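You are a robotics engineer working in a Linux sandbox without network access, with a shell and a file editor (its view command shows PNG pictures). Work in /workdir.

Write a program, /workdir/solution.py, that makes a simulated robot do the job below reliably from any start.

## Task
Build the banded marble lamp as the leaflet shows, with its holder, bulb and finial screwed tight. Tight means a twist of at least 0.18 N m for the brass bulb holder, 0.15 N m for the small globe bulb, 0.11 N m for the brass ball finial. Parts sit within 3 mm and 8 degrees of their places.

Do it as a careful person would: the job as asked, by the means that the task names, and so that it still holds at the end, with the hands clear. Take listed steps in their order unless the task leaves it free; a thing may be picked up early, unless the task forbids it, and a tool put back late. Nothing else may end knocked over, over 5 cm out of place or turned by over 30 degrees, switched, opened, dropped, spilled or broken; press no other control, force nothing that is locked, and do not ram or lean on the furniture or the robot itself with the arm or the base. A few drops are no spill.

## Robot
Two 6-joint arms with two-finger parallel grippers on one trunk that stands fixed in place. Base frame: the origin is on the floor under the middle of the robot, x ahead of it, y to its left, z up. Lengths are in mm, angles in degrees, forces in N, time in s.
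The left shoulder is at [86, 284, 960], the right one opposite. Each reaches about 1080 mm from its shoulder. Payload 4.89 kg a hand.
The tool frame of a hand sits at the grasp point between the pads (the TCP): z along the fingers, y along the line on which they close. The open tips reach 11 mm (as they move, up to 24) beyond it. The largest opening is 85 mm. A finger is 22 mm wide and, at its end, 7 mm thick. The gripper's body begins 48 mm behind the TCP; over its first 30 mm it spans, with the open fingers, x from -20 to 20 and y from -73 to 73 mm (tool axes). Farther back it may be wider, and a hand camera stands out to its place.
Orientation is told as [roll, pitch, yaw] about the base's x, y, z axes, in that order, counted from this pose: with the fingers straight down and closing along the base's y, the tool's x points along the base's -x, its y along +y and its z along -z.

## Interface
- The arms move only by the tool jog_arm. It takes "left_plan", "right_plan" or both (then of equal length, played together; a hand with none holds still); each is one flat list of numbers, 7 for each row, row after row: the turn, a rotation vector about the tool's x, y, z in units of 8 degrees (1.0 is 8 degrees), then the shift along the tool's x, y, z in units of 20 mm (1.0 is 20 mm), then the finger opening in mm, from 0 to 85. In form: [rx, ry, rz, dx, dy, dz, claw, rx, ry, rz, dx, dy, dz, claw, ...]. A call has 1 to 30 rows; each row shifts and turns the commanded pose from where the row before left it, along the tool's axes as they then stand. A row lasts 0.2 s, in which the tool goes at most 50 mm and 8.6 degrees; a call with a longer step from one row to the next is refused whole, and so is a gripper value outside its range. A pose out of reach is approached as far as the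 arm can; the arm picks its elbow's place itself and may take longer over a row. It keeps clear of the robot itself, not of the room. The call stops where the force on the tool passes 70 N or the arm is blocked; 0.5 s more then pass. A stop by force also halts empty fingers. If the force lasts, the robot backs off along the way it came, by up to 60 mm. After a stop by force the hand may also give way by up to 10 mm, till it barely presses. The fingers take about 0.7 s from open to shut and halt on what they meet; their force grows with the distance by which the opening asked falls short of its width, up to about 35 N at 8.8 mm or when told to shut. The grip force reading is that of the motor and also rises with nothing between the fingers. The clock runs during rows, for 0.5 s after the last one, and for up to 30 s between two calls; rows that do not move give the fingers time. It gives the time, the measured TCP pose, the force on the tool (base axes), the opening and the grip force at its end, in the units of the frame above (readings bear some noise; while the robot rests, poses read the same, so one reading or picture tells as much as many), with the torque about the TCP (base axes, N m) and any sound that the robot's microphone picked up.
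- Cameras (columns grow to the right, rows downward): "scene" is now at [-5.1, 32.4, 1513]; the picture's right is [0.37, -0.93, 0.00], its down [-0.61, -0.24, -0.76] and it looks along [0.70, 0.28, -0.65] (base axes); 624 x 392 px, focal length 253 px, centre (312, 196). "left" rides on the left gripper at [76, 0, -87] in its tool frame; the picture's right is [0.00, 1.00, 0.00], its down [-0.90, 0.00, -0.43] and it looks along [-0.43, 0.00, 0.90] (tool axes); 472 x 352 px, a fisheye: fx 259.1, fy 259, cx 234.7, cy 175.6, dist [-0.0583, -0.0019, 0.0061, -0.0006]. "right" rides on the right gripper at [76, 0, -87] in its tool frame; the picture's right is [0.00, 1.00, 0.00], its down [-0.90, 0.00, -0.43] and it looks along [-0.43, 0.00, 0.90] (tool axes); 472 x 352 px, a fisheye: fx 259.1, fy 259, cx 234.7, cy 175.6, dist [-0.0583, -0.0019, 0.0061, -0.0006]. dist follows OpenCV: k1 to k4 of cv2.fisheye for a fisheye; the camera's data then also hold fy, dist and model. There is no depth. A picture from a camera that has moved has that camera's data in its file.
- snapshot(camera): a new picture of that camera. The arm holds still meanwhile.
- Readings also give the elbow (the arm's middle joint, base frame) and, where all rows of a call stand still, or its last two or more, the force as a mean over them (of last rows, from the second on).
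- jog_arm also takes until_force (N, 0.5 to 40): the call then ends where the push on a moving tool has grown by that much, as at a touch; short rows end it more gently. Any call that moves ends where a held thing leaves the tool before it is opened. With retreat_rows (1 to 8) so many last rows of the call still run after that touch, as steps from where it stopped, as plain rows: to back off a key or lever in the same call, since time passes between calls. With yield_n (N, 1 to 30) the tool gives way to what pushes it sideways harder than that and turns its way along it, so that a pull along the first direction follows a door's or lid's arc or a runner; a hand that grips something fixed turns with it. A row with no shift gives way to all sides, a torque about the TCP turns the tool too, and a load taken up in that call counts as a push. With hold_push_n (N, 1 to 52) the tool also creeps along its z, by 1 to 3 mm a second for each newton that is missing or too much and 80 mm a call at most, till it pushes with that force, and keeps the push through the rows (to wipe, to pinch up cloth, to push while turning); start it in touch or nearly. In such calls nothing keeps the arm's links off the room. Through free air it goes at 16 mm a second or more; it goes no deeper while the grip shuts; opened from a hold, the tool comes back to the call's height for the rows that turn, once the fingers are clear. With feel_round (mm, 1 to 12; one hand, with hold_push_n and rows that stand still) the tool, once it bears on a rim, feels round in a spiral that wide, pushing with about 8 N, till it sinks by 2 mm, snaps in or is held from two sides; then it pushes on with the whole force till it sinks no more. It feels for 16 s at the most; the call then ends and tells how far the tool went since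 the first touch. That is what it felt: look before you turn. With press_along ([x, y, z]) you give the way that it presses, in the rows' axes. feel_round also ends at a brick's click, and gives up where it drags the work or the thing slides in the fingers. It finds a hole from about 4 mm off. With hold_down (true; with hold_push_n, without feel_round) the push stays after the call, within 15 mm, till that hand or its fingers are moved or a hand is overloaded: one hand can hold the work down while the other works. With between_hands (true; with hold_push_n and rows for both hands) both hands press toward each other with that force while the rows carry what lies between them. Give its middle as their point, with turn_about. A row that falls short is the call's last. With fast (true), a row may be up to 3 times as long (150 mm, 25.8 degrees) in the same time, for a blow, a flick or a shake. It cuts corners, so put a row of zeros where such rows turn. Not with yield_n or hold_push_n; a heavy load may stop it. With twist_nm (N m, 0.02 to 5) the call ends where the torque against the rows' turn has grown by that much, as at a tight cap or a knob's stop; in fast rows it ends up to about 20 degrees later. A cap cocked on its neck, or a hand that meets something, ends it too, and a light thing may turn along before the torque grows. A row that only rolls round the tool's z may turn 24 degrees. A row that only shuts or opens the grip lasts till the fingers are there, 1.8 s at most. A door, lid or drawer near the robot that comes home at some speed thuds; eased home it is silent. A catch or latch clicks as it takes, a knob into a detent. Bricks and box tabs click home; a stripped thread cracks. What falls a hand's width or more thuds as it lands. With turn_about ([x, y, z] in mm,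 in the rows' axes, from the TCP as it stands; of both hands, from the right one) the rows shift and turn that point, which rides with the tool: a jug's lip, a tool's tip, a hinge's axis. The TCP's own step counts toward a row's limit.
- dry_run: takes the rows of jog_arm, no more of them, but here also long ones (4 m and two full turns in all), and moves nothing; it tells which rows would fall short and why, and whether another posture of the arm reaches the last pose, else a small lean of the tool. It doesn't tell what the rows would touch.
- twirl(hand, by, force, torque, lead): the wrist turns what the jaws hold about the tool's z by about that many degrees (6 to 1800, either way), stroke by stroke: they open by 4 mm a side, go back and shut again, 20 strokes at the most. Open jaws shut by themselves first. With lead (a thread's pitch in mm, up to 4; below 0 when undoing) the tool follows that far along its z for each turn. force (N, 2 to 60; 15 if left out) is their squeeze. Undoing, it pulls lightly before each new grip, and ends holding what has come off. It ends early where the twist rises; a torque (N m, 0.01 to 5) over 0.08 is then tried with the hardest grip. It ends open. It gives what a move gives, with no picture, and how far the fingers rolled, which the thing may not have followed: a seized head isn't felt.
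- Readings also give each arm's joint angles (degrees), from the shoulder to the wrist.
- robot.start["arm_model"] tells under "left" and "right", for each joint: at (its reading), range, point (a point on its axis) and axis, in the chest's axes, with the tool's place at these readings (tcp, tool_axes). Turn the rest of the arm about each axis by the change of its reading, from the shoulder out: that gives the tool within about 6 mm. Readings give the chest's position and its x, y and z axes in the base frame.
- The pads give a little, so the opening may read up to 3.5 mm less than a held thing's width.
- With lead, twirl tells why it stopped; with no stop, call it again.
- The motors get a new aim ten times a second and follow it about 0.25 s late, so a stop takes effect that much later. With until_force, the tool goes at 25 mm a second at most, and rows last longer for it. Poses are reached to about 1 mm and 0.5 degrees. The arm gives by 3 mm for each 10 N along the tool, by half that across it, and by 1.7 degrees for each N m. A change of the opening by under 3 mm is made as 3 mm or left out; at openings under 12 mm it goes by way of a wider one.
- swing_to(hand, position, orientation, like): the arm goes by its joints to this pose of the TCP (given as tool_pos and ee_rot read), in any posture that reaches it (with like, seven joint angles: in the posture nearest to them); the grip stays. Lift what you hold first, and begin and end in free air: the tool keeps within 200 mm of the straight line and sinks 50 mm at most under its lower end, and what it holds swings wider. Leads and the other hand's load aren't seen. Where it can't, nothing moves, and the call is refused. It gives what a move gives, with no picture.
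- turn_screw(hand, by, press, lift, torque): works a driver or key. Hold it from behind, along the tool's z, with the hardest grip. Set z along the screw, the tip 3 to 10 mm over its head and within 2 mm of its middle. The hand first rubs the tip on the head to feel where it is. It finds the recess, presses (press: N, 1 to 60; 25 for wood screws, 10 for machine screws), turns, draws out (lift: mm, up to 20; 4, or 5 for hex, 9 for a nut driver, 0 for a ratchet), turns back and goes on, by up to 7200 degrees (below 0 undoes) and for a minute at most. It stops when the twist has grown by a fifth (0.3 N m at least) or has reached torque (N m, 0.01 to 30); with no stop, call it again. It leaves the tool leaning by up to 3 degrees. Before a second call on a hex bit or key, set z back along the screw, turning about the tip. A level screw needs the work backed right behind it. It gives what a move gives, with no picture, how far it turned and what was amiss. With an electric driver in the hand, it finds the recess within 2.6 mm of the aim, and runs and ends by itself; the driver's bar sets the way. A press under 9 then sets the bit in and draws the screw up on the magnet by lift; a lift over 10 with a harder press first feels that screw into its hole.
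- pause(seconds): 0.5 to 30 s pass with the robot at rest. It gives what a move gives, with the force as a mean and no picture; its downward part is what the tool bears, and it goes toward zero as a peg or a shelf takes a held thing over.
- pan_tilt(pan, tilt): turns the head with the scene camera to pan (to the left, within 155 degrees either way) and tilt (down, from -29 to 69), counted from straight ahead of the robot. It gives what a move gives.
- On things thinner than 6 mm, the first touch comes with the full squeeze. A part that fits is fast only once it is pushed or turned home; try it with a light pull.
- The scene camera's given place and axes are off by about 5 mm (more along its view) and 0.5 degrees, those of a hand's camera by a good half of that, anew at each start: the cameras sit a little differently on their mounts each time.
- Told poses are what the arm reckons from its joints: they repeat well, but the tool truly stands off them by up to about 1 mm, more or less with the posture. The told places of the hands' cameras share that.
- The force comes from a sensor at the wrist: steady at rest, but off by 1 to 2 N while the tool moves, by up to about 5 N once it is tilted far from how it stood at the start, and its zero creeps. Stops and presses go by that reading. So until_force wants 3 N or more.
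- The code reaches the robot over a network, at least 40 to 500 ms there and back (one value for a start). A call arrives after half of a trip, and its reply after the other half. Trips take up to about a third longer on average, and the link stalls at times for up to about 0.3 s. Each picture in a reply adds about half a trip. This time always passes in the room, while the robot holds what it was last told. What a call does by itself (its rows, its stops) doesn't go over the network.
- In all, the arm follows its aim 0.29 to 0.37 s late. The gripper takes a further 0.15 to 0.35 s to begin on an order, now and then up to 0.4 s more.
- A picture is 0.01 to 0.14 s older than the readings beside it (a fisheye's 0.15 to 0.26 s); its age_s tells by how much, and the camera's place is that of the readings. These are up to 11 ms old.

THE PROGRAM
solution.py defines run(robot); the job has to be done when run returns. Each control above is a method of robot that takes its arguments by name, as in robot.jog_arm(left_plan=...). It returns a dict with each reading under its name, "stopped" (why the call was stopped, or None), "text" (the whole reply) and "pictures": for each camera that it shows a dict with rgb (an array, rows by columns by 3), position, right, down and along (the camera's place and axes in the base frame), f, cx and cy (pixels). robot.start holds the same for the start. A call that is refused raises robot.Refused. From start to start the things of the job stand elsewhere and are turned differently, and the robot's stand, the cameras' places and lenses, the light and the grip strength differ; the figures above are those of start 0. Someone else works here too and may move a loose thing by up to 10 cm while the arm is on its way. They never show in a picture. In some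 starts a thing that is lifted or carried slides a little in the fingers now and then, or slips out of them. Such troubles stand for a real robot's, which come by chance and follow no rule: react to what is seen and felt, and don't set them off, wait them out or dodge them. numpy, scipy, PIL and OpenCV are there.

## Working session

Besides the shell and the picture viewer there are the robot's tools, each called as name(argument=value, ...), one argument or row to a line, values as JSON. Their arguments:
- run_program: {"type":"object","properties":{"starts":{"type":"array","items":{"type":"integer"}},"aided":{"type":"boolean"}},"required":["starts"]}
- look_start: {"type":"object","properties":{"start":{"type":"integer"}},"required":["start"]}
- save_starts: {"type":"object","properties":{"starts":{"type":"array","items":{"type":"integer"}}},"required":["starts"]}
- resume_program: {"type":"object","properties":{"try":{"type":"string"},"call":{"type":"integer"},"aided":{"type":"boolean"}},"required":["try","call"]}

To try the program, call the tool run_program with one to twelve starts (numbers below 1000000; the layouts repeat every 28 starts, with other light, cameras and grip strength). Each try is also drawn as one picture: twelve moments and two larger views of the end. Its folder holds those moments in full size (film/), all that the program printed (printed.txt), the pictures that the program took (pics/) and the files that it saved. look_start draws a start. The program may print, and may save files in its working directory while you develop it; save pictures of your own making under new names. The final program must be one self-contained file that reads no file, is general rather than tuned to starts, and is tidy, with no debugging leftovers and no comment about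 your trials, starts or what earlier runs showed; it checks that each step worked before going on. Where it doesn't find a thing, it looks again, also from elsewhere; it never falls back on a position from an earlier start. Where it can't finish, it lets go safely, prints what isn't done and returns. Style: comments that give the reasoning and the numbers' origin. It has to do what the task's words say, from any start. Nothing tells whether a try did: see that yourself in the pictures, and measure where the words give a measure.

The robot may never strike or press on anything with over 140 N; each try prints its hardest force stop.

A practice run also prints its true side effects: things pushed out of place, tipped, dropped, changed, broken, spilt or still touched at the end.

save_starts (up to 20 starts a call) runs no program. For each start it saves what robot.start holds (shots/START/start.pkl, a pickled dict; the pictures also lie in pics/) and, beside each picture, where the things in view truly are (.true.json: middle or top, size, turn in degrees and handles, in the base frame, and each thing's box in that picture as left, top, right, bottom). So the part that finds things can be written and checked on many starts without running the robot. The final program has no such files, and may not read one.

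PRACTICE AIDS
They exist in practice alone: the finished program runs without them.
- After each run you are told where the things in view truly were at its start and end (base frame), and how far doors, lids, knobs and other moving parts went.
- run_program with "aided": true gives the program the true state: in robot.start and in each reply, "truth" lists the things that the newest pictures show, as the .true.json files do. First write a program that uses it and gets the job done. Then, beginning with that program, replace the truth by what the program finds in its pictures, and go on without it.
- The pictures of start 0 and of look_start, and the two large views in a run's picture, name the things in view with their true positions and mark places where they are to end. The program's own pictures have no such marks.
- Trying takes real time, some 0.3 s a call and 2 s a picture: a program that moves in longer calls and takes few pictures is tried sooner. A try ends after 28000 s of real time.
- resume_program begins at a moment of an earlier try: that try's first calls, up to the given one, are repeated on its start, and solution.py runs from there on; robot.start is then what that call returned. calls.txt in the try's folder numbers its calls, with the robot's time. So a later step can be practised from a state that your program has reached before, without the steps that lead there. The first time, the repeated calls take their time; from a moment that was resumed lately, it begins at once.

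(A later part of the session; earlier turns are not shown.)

```bash
cd /workdir; cat src/30_cam*; cat src/60_arm*
```

```text
# ======================================================================================
# The gripper's shape, for sight lines and for clearance. It is a parallel linkage, so
# the fingertips advance as it shuts.
# ======================================================================================

PAD_HALF, PAD_LENGTH = 11.0, 37.5
CAMERA = pose((76.3, 0, -86.6), turn(Y, -25.48) @ turn(UP, 90))  # as told, in the tool frame


def fingertip(opening):
    """How far the tips reach beyond the TCP (measured by touching the bench)."""
    return float(np.interp(opening, [0, 12, 30, 43, 56, 70, 85], [24.4, 24.5, 23.8, 22.6, 20.1, 16.5, 11.3]))


def slab(half_x, outline):
    """Corners of a (y, z) outline drawn out along the tool's x."""
    return np.array([(x, y, z) for x in (-half_x, half_x) for y, z in outline], float)


def bar(a, b, radius):
    """Outline of a link between two pivots."""
    return [np.add(end, radius * d[:2]) for end in (a, b) for d in circle(6)]


def finger_parts(opening):
    """Corners of each finger's pad, its back, its knuckle and its two links."""
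    w, tip = opening / 2, fingertip(opening)
    root = tip - PAD_LENGTH
    inner, outer = (w + 7.7, tip - 44.5), (w + 25.7, tip - 51)
    crank = np.interp(opening, [0, 43, 85], [55, 61, 62]), np.interp(opening, [0, 43, 85], [-63, -74, -87])
    parts = [slab(PAD_HALF, [(w, tip), (w + 7, tip), (w + 7, root), (w, root)]),
             slab(7.5, [(w + 7, tip - 6), (w + 11.5, tip - 8), (w + 14, root - 4), (w + 7, root - 4)]),
             slab(7.5, bar(inner, outer, 7.5)),
             slab(19.5, bar(inner, (13.2, -77), 6.5)),
             slab(13.5, bar(outer, crank, 7.5))]
    return parts + [corners * [1, -1, 1] for corners in parts]


PALM = slab(20.0, [(-20, -48), (20, -48), (42, -78), (42, -102), (-42, -102), (-42, -78)])


@functools.cache
def gripper(opening):
    return [Solid(corners) for corners in finger_parts(opening) + [PALM]]


# ======================================================================================
# Pictures from the hand cameras
# ======================================================================================

EDGE_SLOPE = 7.0  # grey levels per pixel that make half an edge; grain gives about 2


class Mount:
    """How a camera truly sits against its told pose, and its true focal length against the told one."""

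    def __init__(self):
        self.error = np.zeros(7)  # shift, turn vector (camera axes) and zoom in per cent
        self.T = np.eye(4)

    def correct(self, step):
        self.error = self.error + step
        self.T = pose(self.error[:3], turn(self.error[3:6], 1))


class View:
    """One picture, with the tool's pose and opening when it was taken."""

    def __init__(self, picture, side, tool, opening, mount):
        self.side, self.tool, self.opening = side, tool, opening
        self.mount = mount  # shared by all views of this camera, and refined in place
        self.focal = np.array([picture['f'], picture['fy']])
        self.centre = np.array([picture['cx'], picture['cy']])
        self.dist = np.asarray(picture['dist'])
        self.rgb = picture['rgb']
        self.size = np.array(self.rgb.shape[1::-1])
        # Brightness and two colour differences. Colour counts more, because it marks the
        # parts' outlines on the green bench while shadows and highlights change brightness.
        mix = np.array([[0.3, 0.4, 0.3], [2.0, -2.0, 0.0], [0.0, 0.9, -0.9]], np.float32)
        self.image = cv2.GaussianBlur(self.rgb.astype(np.float32) @ mix.T, (0, 0), 0.7)
        self.hand = gripper(round(opening))

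    @property
    def T(self):
        return self.tool @ CAMERA @ self.mount.T

    def project(self, points, T=None):
        """Pixels of base-frame points, by OpenCV's fisheye model."""
        T = self.T if T is None else T
        p = (points - T[:3, 3]) @ T[:3, :3]
        off = np.sqrt(p[..., 0] ** 2 + p[..., 1] ** 2) + 1e-9
        theta = np.minimum(np.arctan2(off, p[..., 2]), 1.5)
        k, t2 = self.dist, theta * theta
        scale = theta * (1 + t2 * (k[0] + t2 * (k[1] + t2 * (k[2] + t2 * k[3])))) / off
        return p[..., :2] * scale[..., None] * self.focal * (1 + self.mount.error[6] / 100) + self.centre

    def within(self, pixels, border=3):
        """Inside the frame and inside the lens's image circle (265 px)."""
        radius = np.sqrt(((pixels - self.centre) ** 2).sum(-1))
        return (pixels > border).all(-1) & (pixels < self.size - 1 - border).all(-1) & (radius < 262 - border)

    def sample(self, image, pixels):
        flat = pixels.reshape(len(pixels), -1, 2).astype(np.float32)
        values = cv2.remap(image, flat, None, cv2.INTER_LINEAR, borderMode=cv2.BORDER_REPLICATE)
        return values.reshape(pixels.shape[:-1] + image.shape[2:])

    def open(self):
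        """Mask of the pixels that show the room, not the gripper or the lens's dark corners."""
        hand = np.zeros(self.rgb.shape[:2], np.uint8)
        for solid in self.hand:
            cv2.fillConvexPoly(hand, cv2.convexHull(self.project(place(self.tool, solid.corners)).astype(np.int32)), 1)
        pixels = np.stack(np.meshgrid(*map(np.arange, self.size)), -1)
        return ((cv2.dilate(hand, np.ones((13, 13))) == 0) & self.within(pixels)).astype(np.uint8)

    def green(self):
        """1 where a pixel shows the bench, lit or shaded, and 0 elsewhere."""
        rgb = cv2.GaussianBlur(self.rgb.astype(np.float32), (0, 0), 0.8)
        tint = (rgb[..., 1] - rgb[..., 0]) / (rgb[..., 1] + rgb[..., 0] + 20)
        # Each picture has its own colour cast, so the bench in it sets the scale.
        bench = np.median(np.r_[tint[(tint > 0.05) & (rgb[..., 1] > 60)], 0.09])
        return np.clip((tint / np.float32(bench) - 0.35) / 0.3, 0, 1)

    def behind_hand(self, points, grow):
        hidden = np.zeros(len(points), bool)
        near = np.flatnonzero(self.sample(self.open, self.project(points)) == 0) if len(points) else ()
        if len(near):
            to_tool = inverse(self.tool)
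            points, eye = place(to_tool, points[near]), place(to_tool, self.T[:3, 3])
            hidden[near] = np.any([solid.hides(points, eye, grow) for solid in self.hand], axis=0)
        return hidden

    def behind(self, points, things):
        eye, hidden = self.T[:3, 3], np.zeros(len(points), bool)
        rays = unit(points - eye)
        for thing in things:
            to_it = thing.middle - eye
            near = np.flatnonzero(rays @ to_it > np.sqrt(max(to_it @ to_it - thing.shape.radius ** 2, 0)))
            if len(near):
                local = inverse(thing.T)
                for solid in thing.shape.solids:
                    hidden[near] |= solid.hides(place(local, points[near]), place(local, eye), 1.0)
        return hidden

    def contour(self, thing, others=()):
        """The thing's visible contour: base-frame points and their tangents."""
        eye = place(inverse(thing.T), self.T[:3, 3])
        points, tangents = thing.shape.contours(eye)
        keep = self.within(self.project(place(thing.T, points)))
        points, tangents = points[keep], tangents[keep]
        keep = np.ones(len(points), bool)
        if len(thing.shape.solids) > 1:
            for solid in thing.shape.solids:
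                keep &= ~solid.hides(points, eye, -0.4)
        points, tangents = place(thing.T, points[keep]), tangents[keep] @ thing.T[:3, :3].T
        keep = ~self.behind_hand(points, 0.8) & ~self.behind(points, [t for t in others if t is not thing])
        return points[keep], tangents[keep]

    def edges(self, points, tangents, reach, half=EDGE_SLOPE):
        """Look across the contour for the nearest strong edge, up to reach pixels away.

        Returns the pixels found, the contour's outward normals there and each edge's strength (0 to 1).
        """
        pixels = self.project(points)
        along = unit(self.project(points + 0.5 * tangents) - pixels)
        normals = along[:, ::-1] * [1, -1]
        steps = np.arange(-np.ceil(reach) - 1.5, np.ceil(reach) + 1.6, 0.5)
        grid = (pixels[:, None, None] + steps[:, None, None] * normals[:, None, None]
                + np.array([-1.2, 0, 1.2])[:, None] * along[:, None, None])
        profile = self.sample(self.image, grid).mean(2)
        slope = np.sqrt(((profile[:, 2:] - profile[:, :-2]) ** 2).sum(-1))
        left, middle, right, steps = slope[:, :-2], slope[:, 1:-1], slope[:, 2:], steps[2:-2]
        strength = middle ** 2 / (middle ** 2 + half ** 2)
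        merit = strength * ((middle >= left) & (middle >= right)) * np.exp(-(steps / reach) ** 2)
        if reach > 2:
            # No part is green: an edge with bench just outside it outranks highlights, shadows and the far side.
            green = self.sample(self.green, grid[:, :, 1])
            inside, outside = np.pad(green, ((0, 0), (1, 0)), 'edge')[:, :-5], np.pad(green, ((0, 0), (0, 1)), 'edge')[:, 5:]
            merit *= (1 - 0.7 * inside) * (1 + 1.5 * outside * (1 - inside))
        best = np.arange(len(points)), merit.argmax(1)
        bend = np.minimum(left[best] - 2 * middle[best] + right[best], -1e-6)
        offset = steps[best[1]] + 0.25 * np.clip((left[best] - right[best]) / bend, -1, 1)
        return pixels + offset[:, None] * normals, normals, strength[best] * (merit[best] > 0)


# ======================================================================================
# Fitting shapes to pictures
# ======================================================================================

# How far a pose may be off, as spreads of its shift and its turn about the base axes.
RESTING = (20, 20, 0.02, 0.02, 0.02, 20)  # on a known level: only x, y and yaw are open
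FREE = (20, 20, 10, 15, 15, 20)


def edge_equations(view, points, targets, normals):
    """Distances (px) from projected points to their edges, and their gradients in the base frame."""
    T = view.T
    pixels = view.project(points[:, None] + np.vstack([np.zeros(3), 0.1 * np.eye(3)]), T)
    slopes = ((pixels[:, 1:] - pixels[:, :1]) * normals[:, None]).sum(-1) / 0.1
    return ((targets - pixels[:, 0]) * normals).sum(-1), slopes


def twist_rows(points, slopes, about):
    return np.hstack([slopes, np.radians(cross(points - about, slopes))])


def fit(group, views, others=(), spread=RESTING, reaches=(5, 3, 2, 1.2), frame=None):
    """Move things as one body till their contours lie on the pictures' edges (robust Gauss-Newton).

    The spread holds along the axes and about the origin of frame; by default these are the
    base axes and the first thing's middle.
    """
    frame = pose(group[0].middle) if frame is None else frame
    axes = np.kron(np.eye(2), frame[:3, :3])
    prior, moved = axes @ np.diag(1 / np.square(spread, dtype=float)) @ axes.T, np.zeros(6)
    for reach in reaches:
        found = []
        for view, thing in itertools.product(views, group):
            points, tangents = view.contour(thing, others)
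            if len(points):
                found.append((view, thing, place(inverse(thing.T), points), *view.edges(points, tangents, reach)))
        for _ in range(2):
            H, g, about = prior.copy(), -prior @ moved, frame[:3, 3] + moved[:3]
            for view, thing, local, targets, normals, strength in found:
                points = place(thing.T, local)
                miss, slopes = edge_equations(view, points, targets, normals)
                rows = twist_rows(points, slopes, about)
                weight = strength / (1 + (2 * miss / reach) ** 2) ** 2
                H += (rows.T * weight) @ rows
                g += rows.T @ (weight * miss)
            step = np.linalg.solve(H, g)
            moved += step
            for thing in group:
                thing.T = shifted(turned(thing.T, turn(step[3:], 1), about), step[:3])
    return support(group, views, others)


def edge_marks(group, views, others=()):
    """For each visible contour sample, how well it lies on an edge (0 to 1)."""
    marks = [np.zeros(0)]
    for view, thing in itertools.product(views, group):
        points, tangents = view.contour(thing, others)
        if len(points):
            # The shapes are good to 0.8 mm, which close up is more than the pixel that the edges are good to.
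            slack = np.clip(0.8 * view.focal[0] / np.linalg.norm(points - view.T[:3, 3], axis=1), 1, 2)
            targets, _, strength = view.edges(points, tangents, min(2, 1.5 * slack.mean()))
            marks.append(strength * np.exp(-0.5 * ((targets - view.project(points)) ** 2).sum(-1) / slack ** 2))
    return np.concatenate(marks)


def support(group, views, others=()):
    """The share of the visible contour that lies on an edge, or None if too little of it is in view."""
    marks = edge_marks(group, views, others)
    return marks.mean() if len(marks) >= 12 else None


def pad_outline():
    """The front edges of the wide-open pads in the tool frame, where a true camera shows them."""
    near, far, inner, outer, tip = 10.0, -9.0, 42.1, 49.9, 9.5
    ends = [((near, inner + 1.5, tip), (near, outer - 0.5, tip)),
            ((near - 2, inner, tip), (far + 2, inner, tip)),
            ((far, inner, tip - 2), (far, inner, tip - 28)),
            ((near, outer, tip - 2), (near, outer, tip - 8))]
    samples = np.array([np.r_[p, unit(np.subtract(b, a))] for a, b in ends for p in line(a, b, 1.5)])
    samples = np.vstack([samples, samples * [1, -1, 1, 1, -1, 1]])
    return samples[:, :3], samples[:, 3:]


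MOUNT_SPREAD = (3, 3, 3, 0.3, 0.3, 0.3, 0.4)


def calibrate(things, views, reaches=(5, 3, 2, 1.5)):
    """Fit the things and both cameras' mounts together.

    The things fix the mounts at bench distance; the pads, whose place is known, fix them close up.
    """
    mounts = list({id(view.mount): view.mount for view in views}.values())
    first = 6 * len(things)
    spread = np.concatenate([RESTING if thing.level else FREE for thing in things] + [MOUNT_SPREAD] * len(mounts))
    pads = pad_outline()
    for reach in reaches:
        found = []
        for view in views:
            for i, thing in enumerate(things):
                if np.linalg.norm(view.T[:3, 3] - thing.middle) < 520:
                    points, tangents = view.contour(thing, things)
                    if len(points):
                        found.append((view, i, place(inverse(thing.T), points), reach, *view.edges(points, tangents, reach)))
            if view.opening > 84:
                points, tangents = place(view.tool, pads[0]), pads[1] @ view.tool[:3, :3].T
                found.append((view, None, points, 2.5 * reach, *view.edges(points, tangents, 2.5 * reach, 60)))
        for _ in range(2):
            H = np.diag(1 / spread ** 2)
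            g = -H @ np.concatenate([np.zeros(first)] + [mount.error for mount in mounts])
            for view, i, points, scale, targets, normals, strength in found:
                T = view.T
                points = points if i is None else place(things[i].T, points)
                miss, slopes = edge_equations(view, points, targets, normals)
                rows = np.column_stack([-twist_rows(place(inverse(T), points), slopes @ T[:3, :3], 0),
                                        ((targets - view.centre) * normals).sum(-1) / 100])
                index = first + 7 * mounts.index(view.mount) + np.arange(7)
                if i is not None:
                    rows = np.hstack([twist_rows(points, slopes, things[i].middle), rows])
                    index = np.r_[6 * i + np.arange(6), index]
                weight = strength / (1 + (2 * miss / scale) ** 2) ** 2
                H[np.ix_(index, index)] += (rows.T * weight) @ rows
                g[index] += rows.T @ (weight * miss)
            step = np.linalg.solve(H, g)
            for thing, change in zip(things, step[:first].reshape(-1, 6)):
                thing.T = shifted(turned(thing.T, turn(change[3:], 1), thing.middle), change[:3])
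            for mount, change in zip(mounts, step[first:].reshape(-1, 7)):
                mount.correct(change)


# ======================================================================================
# Moving the arms
# ======================================================================================

class Trouble(Exception):
    """Something did not go as planned; the robot takes stock and tries the step anew."""

    def __init__(self, message, *doubted):
        super().__init__(message)
        for thing in doubted:  # it will be searched for afresh
            thing.doubted = True


class Link:
    """The robot's controls and its latest readings."""

    def __init__(self, robot):
        self.robot, self.reading = robot, robot.start

    def call(self, control, **arguments):
        try:
            self.reading = getattr(self.robot, control)(**arguments)
        except self.robot.Refused as refusal:
            raise Trouble(f'{control} was refused: {refusal}') from None
        for remark in self.reading:
            if 'leant on' in remark:
                raise Trouble(remark)
        return self.reading['stopped']


ROW_SHIFT, ROW_TURN = 48.0, 8.3  # just under a row's limits
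TOUCH = 5.0  # N: clear of the force sensor's 1 to 2 N of error while moving


class Arm:
    def __init__(self, link, side):
        self.link, self.side, self.mount = link, side, Mount()
        self.opening = min(85.0, self.width)  # as asked
        self.held, self.in_hand = None, None  # the carried thing, and its pose in the tool frame
        self.source = None  # how that thing lay before

    @property
    def tool(self):
        reading = self.link.reading
        return pose(reading[self.side + '_tool_pos'], hand_down(*reading[self.side + '_ee_rot'][::-1]))

    @property
    def width(self):
        return self.link.reading[self.side + '_grip_width']

    @property
    def empty(self):
        """Whether the fingers have shut on nothing. On the thinnest part, the shade's curved wall, they read 4 mm."""
        return self.width < 1.2 or 'left the tool' in (self.link.reading.get('stopped') or '')

    @property
    def spine(self):
        return spine_of(self.side, np.delete(self.link.reading[self.side + '_joint angles'], 2))

    def play(self, rows, **options):
        """Run rows of [turn in degrees, shift in mm]; returns why they were stopped, if they were."""
        for first in range(0, len(rows), 30):
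            plan = [float(v) for row in rows[first:first + 30] for v in (*row[:3] / 8, *row[3:] / 20, self.opening)]
            stopped = self.link.call('jog_arm', **{self.side + '_plan': plan}, **options)
            if self.held is not None:
                self.held.T = self.tool @ self.in_hand
                if self.empty:
                    raise Trouble(f'the {self.held.kind} has slipped out')
            if stopped:
                return stopped
        return None

    def rows(self, poses, step, degrees):
        """Rows through the poses, from where the tool is measured to be."""
        rows, at = [], self.tool
        for goal in poses:
            for T in between(at, goal, step, degrees):
                change, at = inverse(at) @ T, T
                rows.append(np.r_[turn_vector(change[:3, :3]), change[:3, 3]])
        return rows

    def follow(self, poses, step=ROW_SHIFT, rest=1):
        """Move through free air; rest is the number of still rows at the end, for the arm to settle."""
        stopped = self.play(self.rows(poses, step, ROW_TURN) + [np.zeros(6)] * rest)
        if stopped:
            raise Trouble(f'the {self.side} arm was stopped: {stopped}')

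    def feel(self, T, force=TOUCH, step=5.0):
        """Move straight and slowly till something is touched; returns how far short of T it ended."""
        way = unit(T[:3, 3] - self.tool[:3, 3])
        stopped = self.play(self.rows([T], step, 2.0), until_force=force)
        if stopped and 'as much as was asked' not in stopped:
            raise Trouble(f'the {self.side} arm was stopped: {stopped}')
        return (T[:3, 3] - self.tool[:3, 3]) @ way

    def feel_round(self, push=8.0):
        """Search in a spiral with the held part, pressing straight down, till it sinks."""
        self.play([np.zeros(6)] * 3, hold_push_n=push, feel_round=3, press_along=list(-self.tool[2, :3]))

    def fingers(self, opening):
        self.opening = opening
        self.play([np.zeros(6)] * 3)

    def twirl(self, by, torque, pitch):
        """Returns how far the fingers rolled, and why they stopped early."""
        stopped = self.link.call('twirl', hand=self.side, by=int(by), force=15, torque=torque, lead=float(np.sign(by) * pitch))
        self.opening = min(85.0, self.width)
        return abs(self.link.reading.get('fingers rolled', 0)), stopped

    def look(self):
        picture = self.link.robot.snapshot(camera=self.side)['pictures'][self.side]
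        return View(picture, self.side, self.tool, self.width, self.mount)
```

```bash
cd /workdir; cat src/10_geom*; cat dev/build.sh; cat dev/harness.py 2>/dev/null | head -150; ls dev
```

```text
"""Build the banded marble lamp.

The hand cameras survey the bench, and a shape model of every part is fitted to the edges in
their pictures. The foot is stood where both arms can work on it, and parts that lie on their
side are stood upright. Then the leaflet's steps follow in order: each part is picked up, seen
in one picture with the lamp, and lowered by touch; holder, bulb and finial are twirled till
the twist is reached. Every move is checked by sight or feel. Where a check fails, the robot
empties its hands, surveys the bench anew and plans again.
"""

import collections
import functools
import itertools

import cv2
import numpy as np
from scipy.spatial import ConvexHull
from scipy.spatial.distance import cdist
from scipy.spatial.transform import Rotation

cv2.setNumThreads(1)

# ======================================================================================
# Geometry. Lengths are in mm, angles in degrees, poses are 4 x 4 matrices.
# ======================================================================================

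X, Y, UP = np.eye(3)
TABLE = 740.0  # height of the bench top above the floor


def unit(v):
    v = np.asarray(v, float)
    return v / (np.sqrt((v * v).sum(-1, keepdims=True)) + 1e-12)


def cross(a, b):
    """Cross product along the last axis, without np.cross's overhead."""
    return a[..., [1, 2, 0]] * b[..., [2, 0, 1]] - a[..., [2, 0, 1]] * b[..., [1, 2, 0]]


def turn(axis, degrees):
    return cv2.Rodrigues(np.radians(degrees) * np.asarray(axis, float))[0]


def turn_vector(R):
    return Rotation.from_matrix(R).as_rotvec(degrees=True)


def angle(a, b):
    return np.degrees(np.arccos(np.clip(unit(a) @ unit(b), -1, 1)))


def askew(A, B):
    """The angle between two poses."""
    return np.degrees(np.arccos(np.clip(((A[:3, :3] * B[:3, :3]).sum() - 1) / 2, -1, 1)))


def heading(degrees):
    return np.array([np.cos(np.radians(degrees)), np.sin(np.radians(degrees)), 0.0])


def bearing(v):
    return np.degrees(np.arctan2(v[1], v[0]))


def pose(p=(0, 0, 0), R=np.eye(3)):
    T = np.eye(4)
    T[:3, :3], T[:3, 3] = R, p
    return T


def inverse(T):
    return pose(-T[:3, :3].T @ T[:3, 3], T[:3, :3].T)


def place(T, points):
    return np.asarray(points, float) @ T[:3, :3].T + T[:3, 3]


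def shifted(T, by):
    return pose(T[:3, 3] + by, T[:3, :3])


def turned(T, R, about):
    """T turned by R (base axes) about a point."""
    return pose(about + R @ (T[:3, 3] - about), R @ T[:3, :3])


def align(a, b):
    """The least rotation that takes direction a to direction b."""
    axis = cross(unit(a), unit(b))
    return turn(unit(axis) if axis @ axis > 1e-12 else X, angle(a, b))


def line(a, b, spacing, ends=False):
    """Evenly spaced points on a segment, with or without its ends."""
    a, b = np.asarray(a, float), np.asarray(b, float)
    n = max(1, int(round(np.linalg.norm(b - a) / spacing)))
    t = np.linspace(0, 1, n + 1) if ends else (np.arange(n) + 0.5) / n
    return a + t[:, None] * (b - a)


def circle(n):
    a = (np.arange(n) + 0.5) * 2 * np.pi / n
    return np.column_stack([np.cos(a), np.sin(a), np.zeros(n)])


class Solid:
    """A convex body, kept as the planes that bound it."""

    def __init__(self, corners):
        self.corners = np.asarray(corners, float)
        self.planes = np.unique(ConvexHull(self.corners).equations.round(4), axis=0)
        self.middle = (self.corners.min(0) + self.corners.max(0)) / 2
        self.radius = np.linalg.norm(self.corners - self.middle, axis=1).max()

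    def distance(self, points):
        """Signed distance; a little too small beyond edges, which errs on the safe side."""
        return (self.planes[:, :3] @ points.T + self.planes[:, 3:]).max(0)

    def hides(self, points, eye, grow):
        """Which of the sight lines from the points to the eye pass through the body."""
        at_point = self.planes[:, :3] @ points.T + (self.planes[:, 3:] - grow)
        at_eye = self.planes[:, :3] @ eye + (self.planes[:, 3] - grow)
        t = at_point / (at_point - at_eye[:, None] + 1e-9)
        facing = at_eye > 0
        # A line is inside after crossing the last plane turned from the eye, till it crosses one facing it.
        enter = np.where(at_point[~facing] > 0, t[~facing], 0).max(0, initial=0)
        leave = np.where(at_point[facing] > 0, -1, t[facing]).min(0, initial=1)
        return enter < leave


class Shape:
    """A thing as a union of convex solids, with the contours that a camera sees of it."""

    def __init__(self, spacing):
        self.spacing = spacing  # between contour samples
        self.solids, self.skin = [], []
        self.creases, self.tubes, self.balls = [], [], []

    def solid(self, corners, skin):
        self.solids.append(Solid(corners))
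        self.skin.append(skin)
        return self

    def crease(self, a, b, normal, other_normal):
        tangent = unit(np.subtract(b, a))
        self.creases += [np.r_[p, tangent, normal, other_normal] for p in line(a, b, self.spacing)]

    def ring(self, radius, z, face, at=(0, 0), rim=True):
        """A circle on a face that looks up (face = 1) or down (-1); a rim is seen from the side too."""
        for d in circle(max(10, int(2 * np.pi * radius / self.spacing))):
            self.creases.append(np.r_[np.r_[at, z] + radius * d, cross(UP, d), face * UP, d if rim else face * UP - 0.01 * d])
        return self

    def block(self, low, high, z0, z1, at=(0, 0), hole=0.0):
        """A box or a tapered block: low and high are its (x, y) sizes at z0 and z1."""
        signs = np.array([[1, 1], [-1, 1], [-1, -1], [1, -1]]) / 2
        lower = np.column_stack([signs * low + at, np.full(4, z0)])
        upper = np.column_stack([signs * high + at, np.full(4, z1)])
        sides = [unit(cross(lower[(i + 1) % 4] - lower[i], upper[i] - lower[i])) for i in range(4)]
        skin = []
        for i in range(4):
            j = (i + 1) % 4
            for a, b, n, m in ((lower[i], lower[j], -UP, sides[i]), (upper[i], upper[j], UP, sides[i]),
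                               (lower[i], upper[i], sides[i], sides[i - 1])):
                self.crease(a, b, n, m)
                skin.append(line(a, b, max(8.0, self.spacing), ends=True))
            for z, face in ((z0, -UP), (z1, UP)) if hole else ():
                self.crease(np.r_[signs[i] * hole, z], np.r_[signs[j] * hole, z], face, face - 0.01 * sides[i])
        return self.solid(np.vstack([lower, upper]), np.vstack(skin))

    def cylinder(self, radius, z0, z1, at=(0, 0), ends=(-1, 1), top_radius=None, wall=None):
        radii = (radius, radius if top_radius is None else top_radius)
        a, b = np.r_[at, z0], np.r_[at, z1]
        for face in ends:
            self.ring(radii[face > 0], z1 if face > 0 else z0, face, at)
        self.tubes += [np.r_[p, UP, np.interp(p[2], (z0, z1), radii), side]
                       for p in line(a, b, self.spacing) for side in (-1, 1)]
        rim = circle(max(8, int(radius * 0.6)))
        skin = [line(a + radii[0] * d, b + radii[1] * d, 12.0, ends=True) for d in rim]
        if wall is None:
            return self.solid(np.vstack([a + radii[0] * circle(16), b + radii[1] * circle(16)]), np.vstack(skin))
        for pair in zip(circle(16), np.roll(circle(16), 1, 0)):
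            self.solid([end + r * d for end in (a, b) for r in (radius - wall, radius) for d in pair], np.vstack(skin))
        return self

    def wire(self, points, radius):
        for a, b in zip(np.array(points[:-1], float), np.array(points[1:], float)):
            self.tubes += [np.r_[p, unit(b - a), radius, side] for p in line(a, b, self.spacing) for side in (-1, 1)]
            section = radius * circle(6) @ align(UP, (b - a) * np.sign(b[2] - a[2] + 1e-9)).T
            self.solid(np.vstack([a + section, b + section]), line(a, b, 6.0, ends=True))
        return self

    def ball(self, radius, z):
        self.balls += [np.r_[0, 0, z, radius, d[:2]] for d in circle(int(2 * np.pi * radius / self.spacing))]
        levels = np.radians([-85, -60, -30, 0, 30, 60, 85])
        corners = np.vstack([radius * np.cos(e) * circle(12) + (z + radius * np.sin(e)) * UP for e in levels])
        return self.solid(corners, corners[::2])

    def done(self, airy):
        """airy: it is all wire and wall, so that the bench shows through it."""
        self.skin = np.unique(np.vstack(self.skin).round(2), axis=0)
        self.creases = np.array(self.creases).reshape(-1, 12)
        self.tubes = np.array(self.tubes).reshape(-1, 8)
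        self.balls = np.array(self.balls).reshape(-1, 6)
        self.corners = np.vstack([s.corners for s in self.solids])
        self.middle = (self.corners.min(0) + self.corners.max(0)) / 2
        self.radius = np.linalg.norm(self.corners - self.middle, axis=1).max()
        # Points a few millimetres under the surface: no bench can show where they are.
        half = np.ptp(self.corners, axis=0) / 2
        core = self.middle + (self.skin - self.middle) * np.maximum(1 - 5 / half, 0.3)
        core = self.skin if airy else core[self.distance(core) < -1]
        self.airy = airy
        self.core = core[np.random.default_rng(0).permutation(len(core))[:30]]
        return self

    def distance(self, points):
        return np.min([s.distance(points) for s in self.solids], axis=0)

    def contours(self, eye):
        """Samples of the contour seen from a point, with tangents that have the thing on their right."""
        c = self.creases
        sight = eye - c[:, :3]
        first, second = (sight * c[:, 6:9]).sum(1), (sight * c[:, 9:]).sum(1)
        # A face at under 6 degrees of grazing shows no edge of its own.
        facing = np.maximum(first, second) > 0.1 * np.linalg.norm(sight, axis=1)
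        nearer = np.where((first > second)[:, None], c[:, 6:9], c[:, 9:])
        outward = c[:, 6:9] + c[:, 9:]
        found = [(c[:, :3], c[:, 3:6], outward - (outward * nearer).sum(1, keepdims=True) * nearer, facing)]
        if len(self.tubes):
            t = self.tubes
            sight = eye - t[:, :3]
            across = sight - (sight * t[:, 3:6]).sum(1, keepdims=True) * t[:, 3:6]
            away = np.linalg.norm(across, axis=1, keepdims=True) + 1e-6
            s = np.minimum(t[:, 6:7] / away, 1)
            outward = (s * across + np.sqrt(1 - s * s) * t[:, 7:] * cross(t[:, 3:6], across)) / away
            from_aside = away[:, 0] > t[:, 6] + 0.15 * np.linalg.norm(sight, axis=1)  # end on, a tube shows no flanks
            found.append((t[:, :3] + t[:, 6:7] * outward, t[:, 3:6], outward, from_aside))
        if len(self.balls):
            b = self.balls
            away = np.linalg.norm(eye - b[:, :3], axis=1, keepdims=True)
            sight = (eye - b[:, :3]) / away
            first = unit(cross(sight, np.array([0.01, 0.02, 1.0])))
            outward = b[:, 4:5] * first + b[:, 5:6] * cross(sight, first)
            s = np.minimum(b[:, 3:4] / away, 1)
            points = b[:, :3] + b[:, 3:4] * (s * sight + np.sqrt(1 - s * s) * outward)
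            found.append((points, cross(sight, outward), outward, np.ones(len(b), bool)))
        points, tangents, outward, keep = map(np.concatenate, zip(*found))
        sense = np.where((cross(eye - points, tangents) * outward).sum(1) > 0, 1, -1)
        return points[keep], (tangents * sense[:, None])[keep]


#!/bin/bash
# build.sh final | build.sh [resume ckpt|-] [extra.py]
cd /workdir
if [ "$1" = final ]; then cat src/*.py > solution.py; exit; fi
cat src/*.py dev/harness.py > solution.py
[ -n "$1" ] && [ "$1" != - ] && echo "RESUME='/workdir/runs/$1'" >> solution.py
[ -n "$2" ] && cat dev/$2 >> solution.py
python3 -m py_compile solution.py && echo built


# ---------------- dev harness (not in the final file) ----------------
import pickle, time, os, traceback, json
np.set_printoptions(precision=1, suppress=True, linewidth=200)
KIND={'marble lamp foot':'foot','short marble block':'short block','brass band':'band','thin marble block':'thin block','tall marble block':'tall block','harp saddle':'saddle','brass lamp harp':'harp','small lampshade':'shade','brass bulb holder':'holder','small globe bulb':'bulb','brass ball finial':'finial','oak parts stand':'stand','oak peg board':'peg board'}
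class Dev:
    n=0;job=None;log=None;truth=[];looks=[];t=0;drop=False
def note(*a):
    Dev.log.write(f'[{Dev.n} {Dev.t:.0f}s] '+' '.join(str(x) for x in a)+'\n');Dev.log.flush()
class Spy:
    def __init__(s,r): s.r=r;s.start=r.start;s.Refused=r.Refused
    def __getattr__(s,name):
        def f(**k):
            try: o=getattr(s.r,name)(**k)
            except s.r.Refused as e: note('REFUSED',name,e);raise
            Dev.n+=1
            if o.get('truth'): Dev.truth=o['truth']
            if name!='snapshot':
                Dev.t=o['time_s'];h='left' if 'left_plan' in k or k.get('hand')=='left' else 'right'
                opt={a:(np.round(b,2).tolist() if a!='hand' else b) for a,b in k.items() if 'plan' not in a}
                note('   ',name[:5],h[0],len(k.get(h+'_plan',[]))//7,opt or '',o[h+'_tool_pos'],o[h+'_ee_rot'],'F',o[h+'_contact_force'],'T',o[h+'_torque'],'w',o[h+'_grip_width'],(o['stopped'] or '')[:400 if name=='twirl' else 75],
                  {a:v for a,v in o.items() if not a.startswith(('left_','right_','chest','head','time','text','truth','pictures','stopped','left joints','right joints'))} or '')
            return o
        return f
def state(j):
    ix={id(t):i for i,t in enumerate(j.things)}
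    return dict(n=Dev.n,things=[dict(kind=t.kind,T=t.T,level=t.level,inspected=t.inspected,doubted=t.doubted,fallen=t.fallen,ready=t.ready) for t in j.things],extra=dict(shunned=j.shunned,fruitless=j.fruitless),lost=[(t.kind,t.T,t.fallen) for t in j.lost],site=None if j.site is None else ix.get(id(j.site),j.site.T),source={h:a.source for h,a in j.arms.items()},lamp=[ix[id(t)] for t in j.lamp],bench=None if j.bench is None else np.packbits(j.bench),
      arms={h:(a.mount.error,a.opening,ix.get(id(a.held)),a.in_hand) for h,a in j.arms.items()})
def restore(j,S):
    Dev.n=S['n'];j.things=[]
    for d in S['things']:
        t=Thing(d['kind'],d['T'],d['level']);t.inspected=d['inspected'];t.doubted=d.get('doubted',False);t.fallen=d.get('fallen',False);t.ready=d.get('ready',False);j.things.append(t)
    for k,T,f in S.get('lost',[]): j.lost.append(Thing(k,T));j.lost[-1].fallen=f
    x=S.get('site',S['lamp'][0] if S['lamp'] else None);j.site=None if x is None else j.things[x] if isinstance(x,int) else Thing('foot',x)
    j.lamp=[j.things[i] for i in S['lamp']];j.bench=None if S['bench'] is None else np.unpackbits(S['bench']).reshape(GRID_SIZE)
    j.__dict__.update(S.get('extra',{}))
    for h,(e,o,i,H) in S['arms'].items():
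        j.arms[h].source=S.get('source',{}).get(h)
        a=j.arms[h];a.mount.correct(e-a.mount.error);a.opening=o;a.held=None if i is None else j.things[i];a.in_hand=H
def err(t):
    c=[a for a in Dev.truth if KIND.get(a['name'])==t.kind]
    if not c: return ''
    a=min(c,key=lambda a:np.linalg.norm(t.middle-a['centre']))
    return f"err {t.middle-a['centre']} tilt {angle(t.T[:3,2],UP):.0f}/{a['tilt']} yaw {(bearing(t.T[:3,0])-a['yaw']+45)%90-45:.1f}"
def wrap(cls,name,before=None,after=None):
    f=getattr(cls,name)
    def g(s,*a,**k):
        x=before(s,*a,**k) if before else None
        try: r=f(s,*a,**k)
        except Trouble as e:
            if name in('confirm','see_held'): after(s,x,None,*a,**k)
            raise
        if after: after(s,x,r,*a,**k)
        return r
    setattr(cls,name,g)
def install():
    def looked(s,x,v):
        pickle.dump(dict(state(Dev.job),side=s.side,tool=v.tool,opening=v.opening,jpg=cv2.imencode('.png',v.rgb)[1],cam=dict(f=v.focal[0],fy=v.focal[1],cx=v.centre[0],cy=v.centre[1],dist=v.dist),truth=Dev.truth,bench=None),Dev.looks);Dev.looks.flush();note('    look')
    wrap(Arm,'look',None,looked)
    def ck(s,*a,**k):
        pickle.dump(state(s),open(f'ck{Dev.n}.pkl','wb'));note('CKPT',len(s.lamp),getattr(a[0],'kind','') if a else '',f'cpu {time.process_time():.0f}')
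    wrap(Fitter,'next_move',ck);wrap(Fitter,'clear_hands',ck)
    wrap(Fitter,'pick',lambda s,a,p,g:note('PICK',p.kind,a.side,'lean',g.lean,'w',g.width,p.middle))
    wrap(Fitter,'put',lambda s,a,T:note('PUT',T[:3,3],T[2,:3]))
    wrap(Fitter,'mate',lambda s,a,st,*r:note('MATE',st.kind),lambda s,x,r,a,st,*b:note('  reached',round(a.held.T[2,3]-TABLE,1),'of',st.rests))
    wrap(Workshop,'find_on_lamp',None,lambda s,x,r,st,v:note('  ONLAMP',st.kind,round(r.T[2,3]-TABLE,1),round(r.score,2),len(s.lamp),err(r)))
    wrap(Workshop,'hunt',lambda s,k,g:note('HUNTING',k),lambda s,x,r,k,g:note('HUNT',k,(s.things[-1].middle,s.things[-1].T[2,:3],round(s.things[-1].score,2),err(s.things[-1])) if k not in missing(s.things) else 'not found'))
    wrap(Fitter,'push',lambda s,a,p,f,l:note('PUSH',p.kind,a.side,p.middle,(l-f)[:3,3]))
    travel=Workshop.travel;rng=np.random.default_rng(int(os.getcwd().split('start')[-1].split('/')[0]) if 'start' in os.getcwd() else None);play=Arm.play
    def dropping(s,arm,T):
        Dev.drop=arm.held is not None and rng.random()<DROP(arm.held.kind)
        travel(s,arm,T)
    def played(s,rows,**k):
        if Dev.drop:
            Dev.drop=False;i=int(rng.integers(max(1,len(rows)//4),max(2,min(len(rows)-3,26))));w=min(85,s.width+25);note('DROPPED',s.held.kind)
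            s.link.call('jog_arm',**{s.side+'_plan':[float(v) for n,row in enumerate(rows[:i+3]) for v in (*row[:3]/8,*row[3:]/20,w if n>=i else 0)]});rows=[np.zeros(6)]*3
        return play(s,rows,**k)
    Workshop.travel=dropping;Arm.play=played
    wrap(Arm,'feel_round',lambda s:note('FEELROUND',s.held.kind,round(s.held.T[2,3]-TABLE,1)))
    wrap(Workshop,'confirm',lambda s,g,v:g[0].T,lambda s,x,r,g,v:note('  confirm',g[0].kind,len(g),'moved',g[0].T[:3,3]-x[:3,3],turn_vector(g[0].T[:3,:3]@x[:3,:3].T),'sup',round(support(g,v,s.things) or 0,2),err(g[0]),err(g[-1]) if len(g)>1 else ''))
    wrap(Workshop,'see_held',lambda s,a,v:(a.held.T,support([a.held],[v],s.things)),lambda s,x,r,a,v:note('  held moved',a.held.middle-place(x[0],a.held.shape.middle),turn_vector(a.held.T[:3,:3]@x[0][:3,:3].T),'sup',round(x[1] or 0,2),round(r or 0,2),err(a.held)))
    wrap(Workshop,'survey',None,lambda s,x,r:note('SURVEY missing',missing(s.things),[(t.kind,round(t.score,2)) for t in s.things],{h:a.mount.error for h,a in s.arms.items()}))
    old=Trouble.__init__
    Trouble.__init__=lambda s,m,*d:(old(s,m,*d),note('TROUBLE',m))[0]
def run(robot):
    Dev.log=open('log.txt','w');Dev.looks=open('looks.pkl','wb');install()
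    Dev.job=j=Fitter(Spy(robot))
    if RESUME: restore(j,pickle.load(open(RESUME,'rb')))
    try: MAIN(j)
    except BaseException: print(traceback.format_exc()[-200:]);note(traceback.format_exc())
    print('lamp',len(j.lamp),f'{Dev.t:.0f}s cpu {time.process_time():.0f}')
RESUME=None
def DROP(kind): return 0
def MAIN(j): j.build()
build.sh
ck.py
dv.py
e1.py
e2.py
e3.py
e4.py
e5.py
ed.py
geo0.pkl
geo1.py
geo2.py
harness.py
kin.py
lg.sh
lk.py
m0.pkl
map.py
map2.py
sim.py
simall.sh
sum.py
t1.py
t10.py
t11.py
t12.py
t13.py
t14.py
t15.py
t16.py
t17.py
t18.py
t19.py
t2.py
t20.py
t21.py
t22.py
t23.py
t24.py
t25.py
t26.py
t27.py
t28.py
t29.py
t3.py
t30.py
t31.py
t32.py
t33.py
t34.py
t35.py
t36.py
t37.py
t38.py
t39.py
t4.py
t40.py
t41.py
t42.py
t43.py
t44.py
t45.py
t46.py
t47.py
t48.py
t49.py
t5.py
t50.py
t51.py
t52.py
t53.py
t54.py
t55.py
t56.py
t57.py
t58.py
t6.py
t6b.py
t7.py
t8.py
t9.py
unused.py
vlib.py
why.py
x_cwd.py
x_drop.py
x_h.py
x_n.py
x_one.py
x_stack.py
x_t.py
x_t2.py
xlib.py
```

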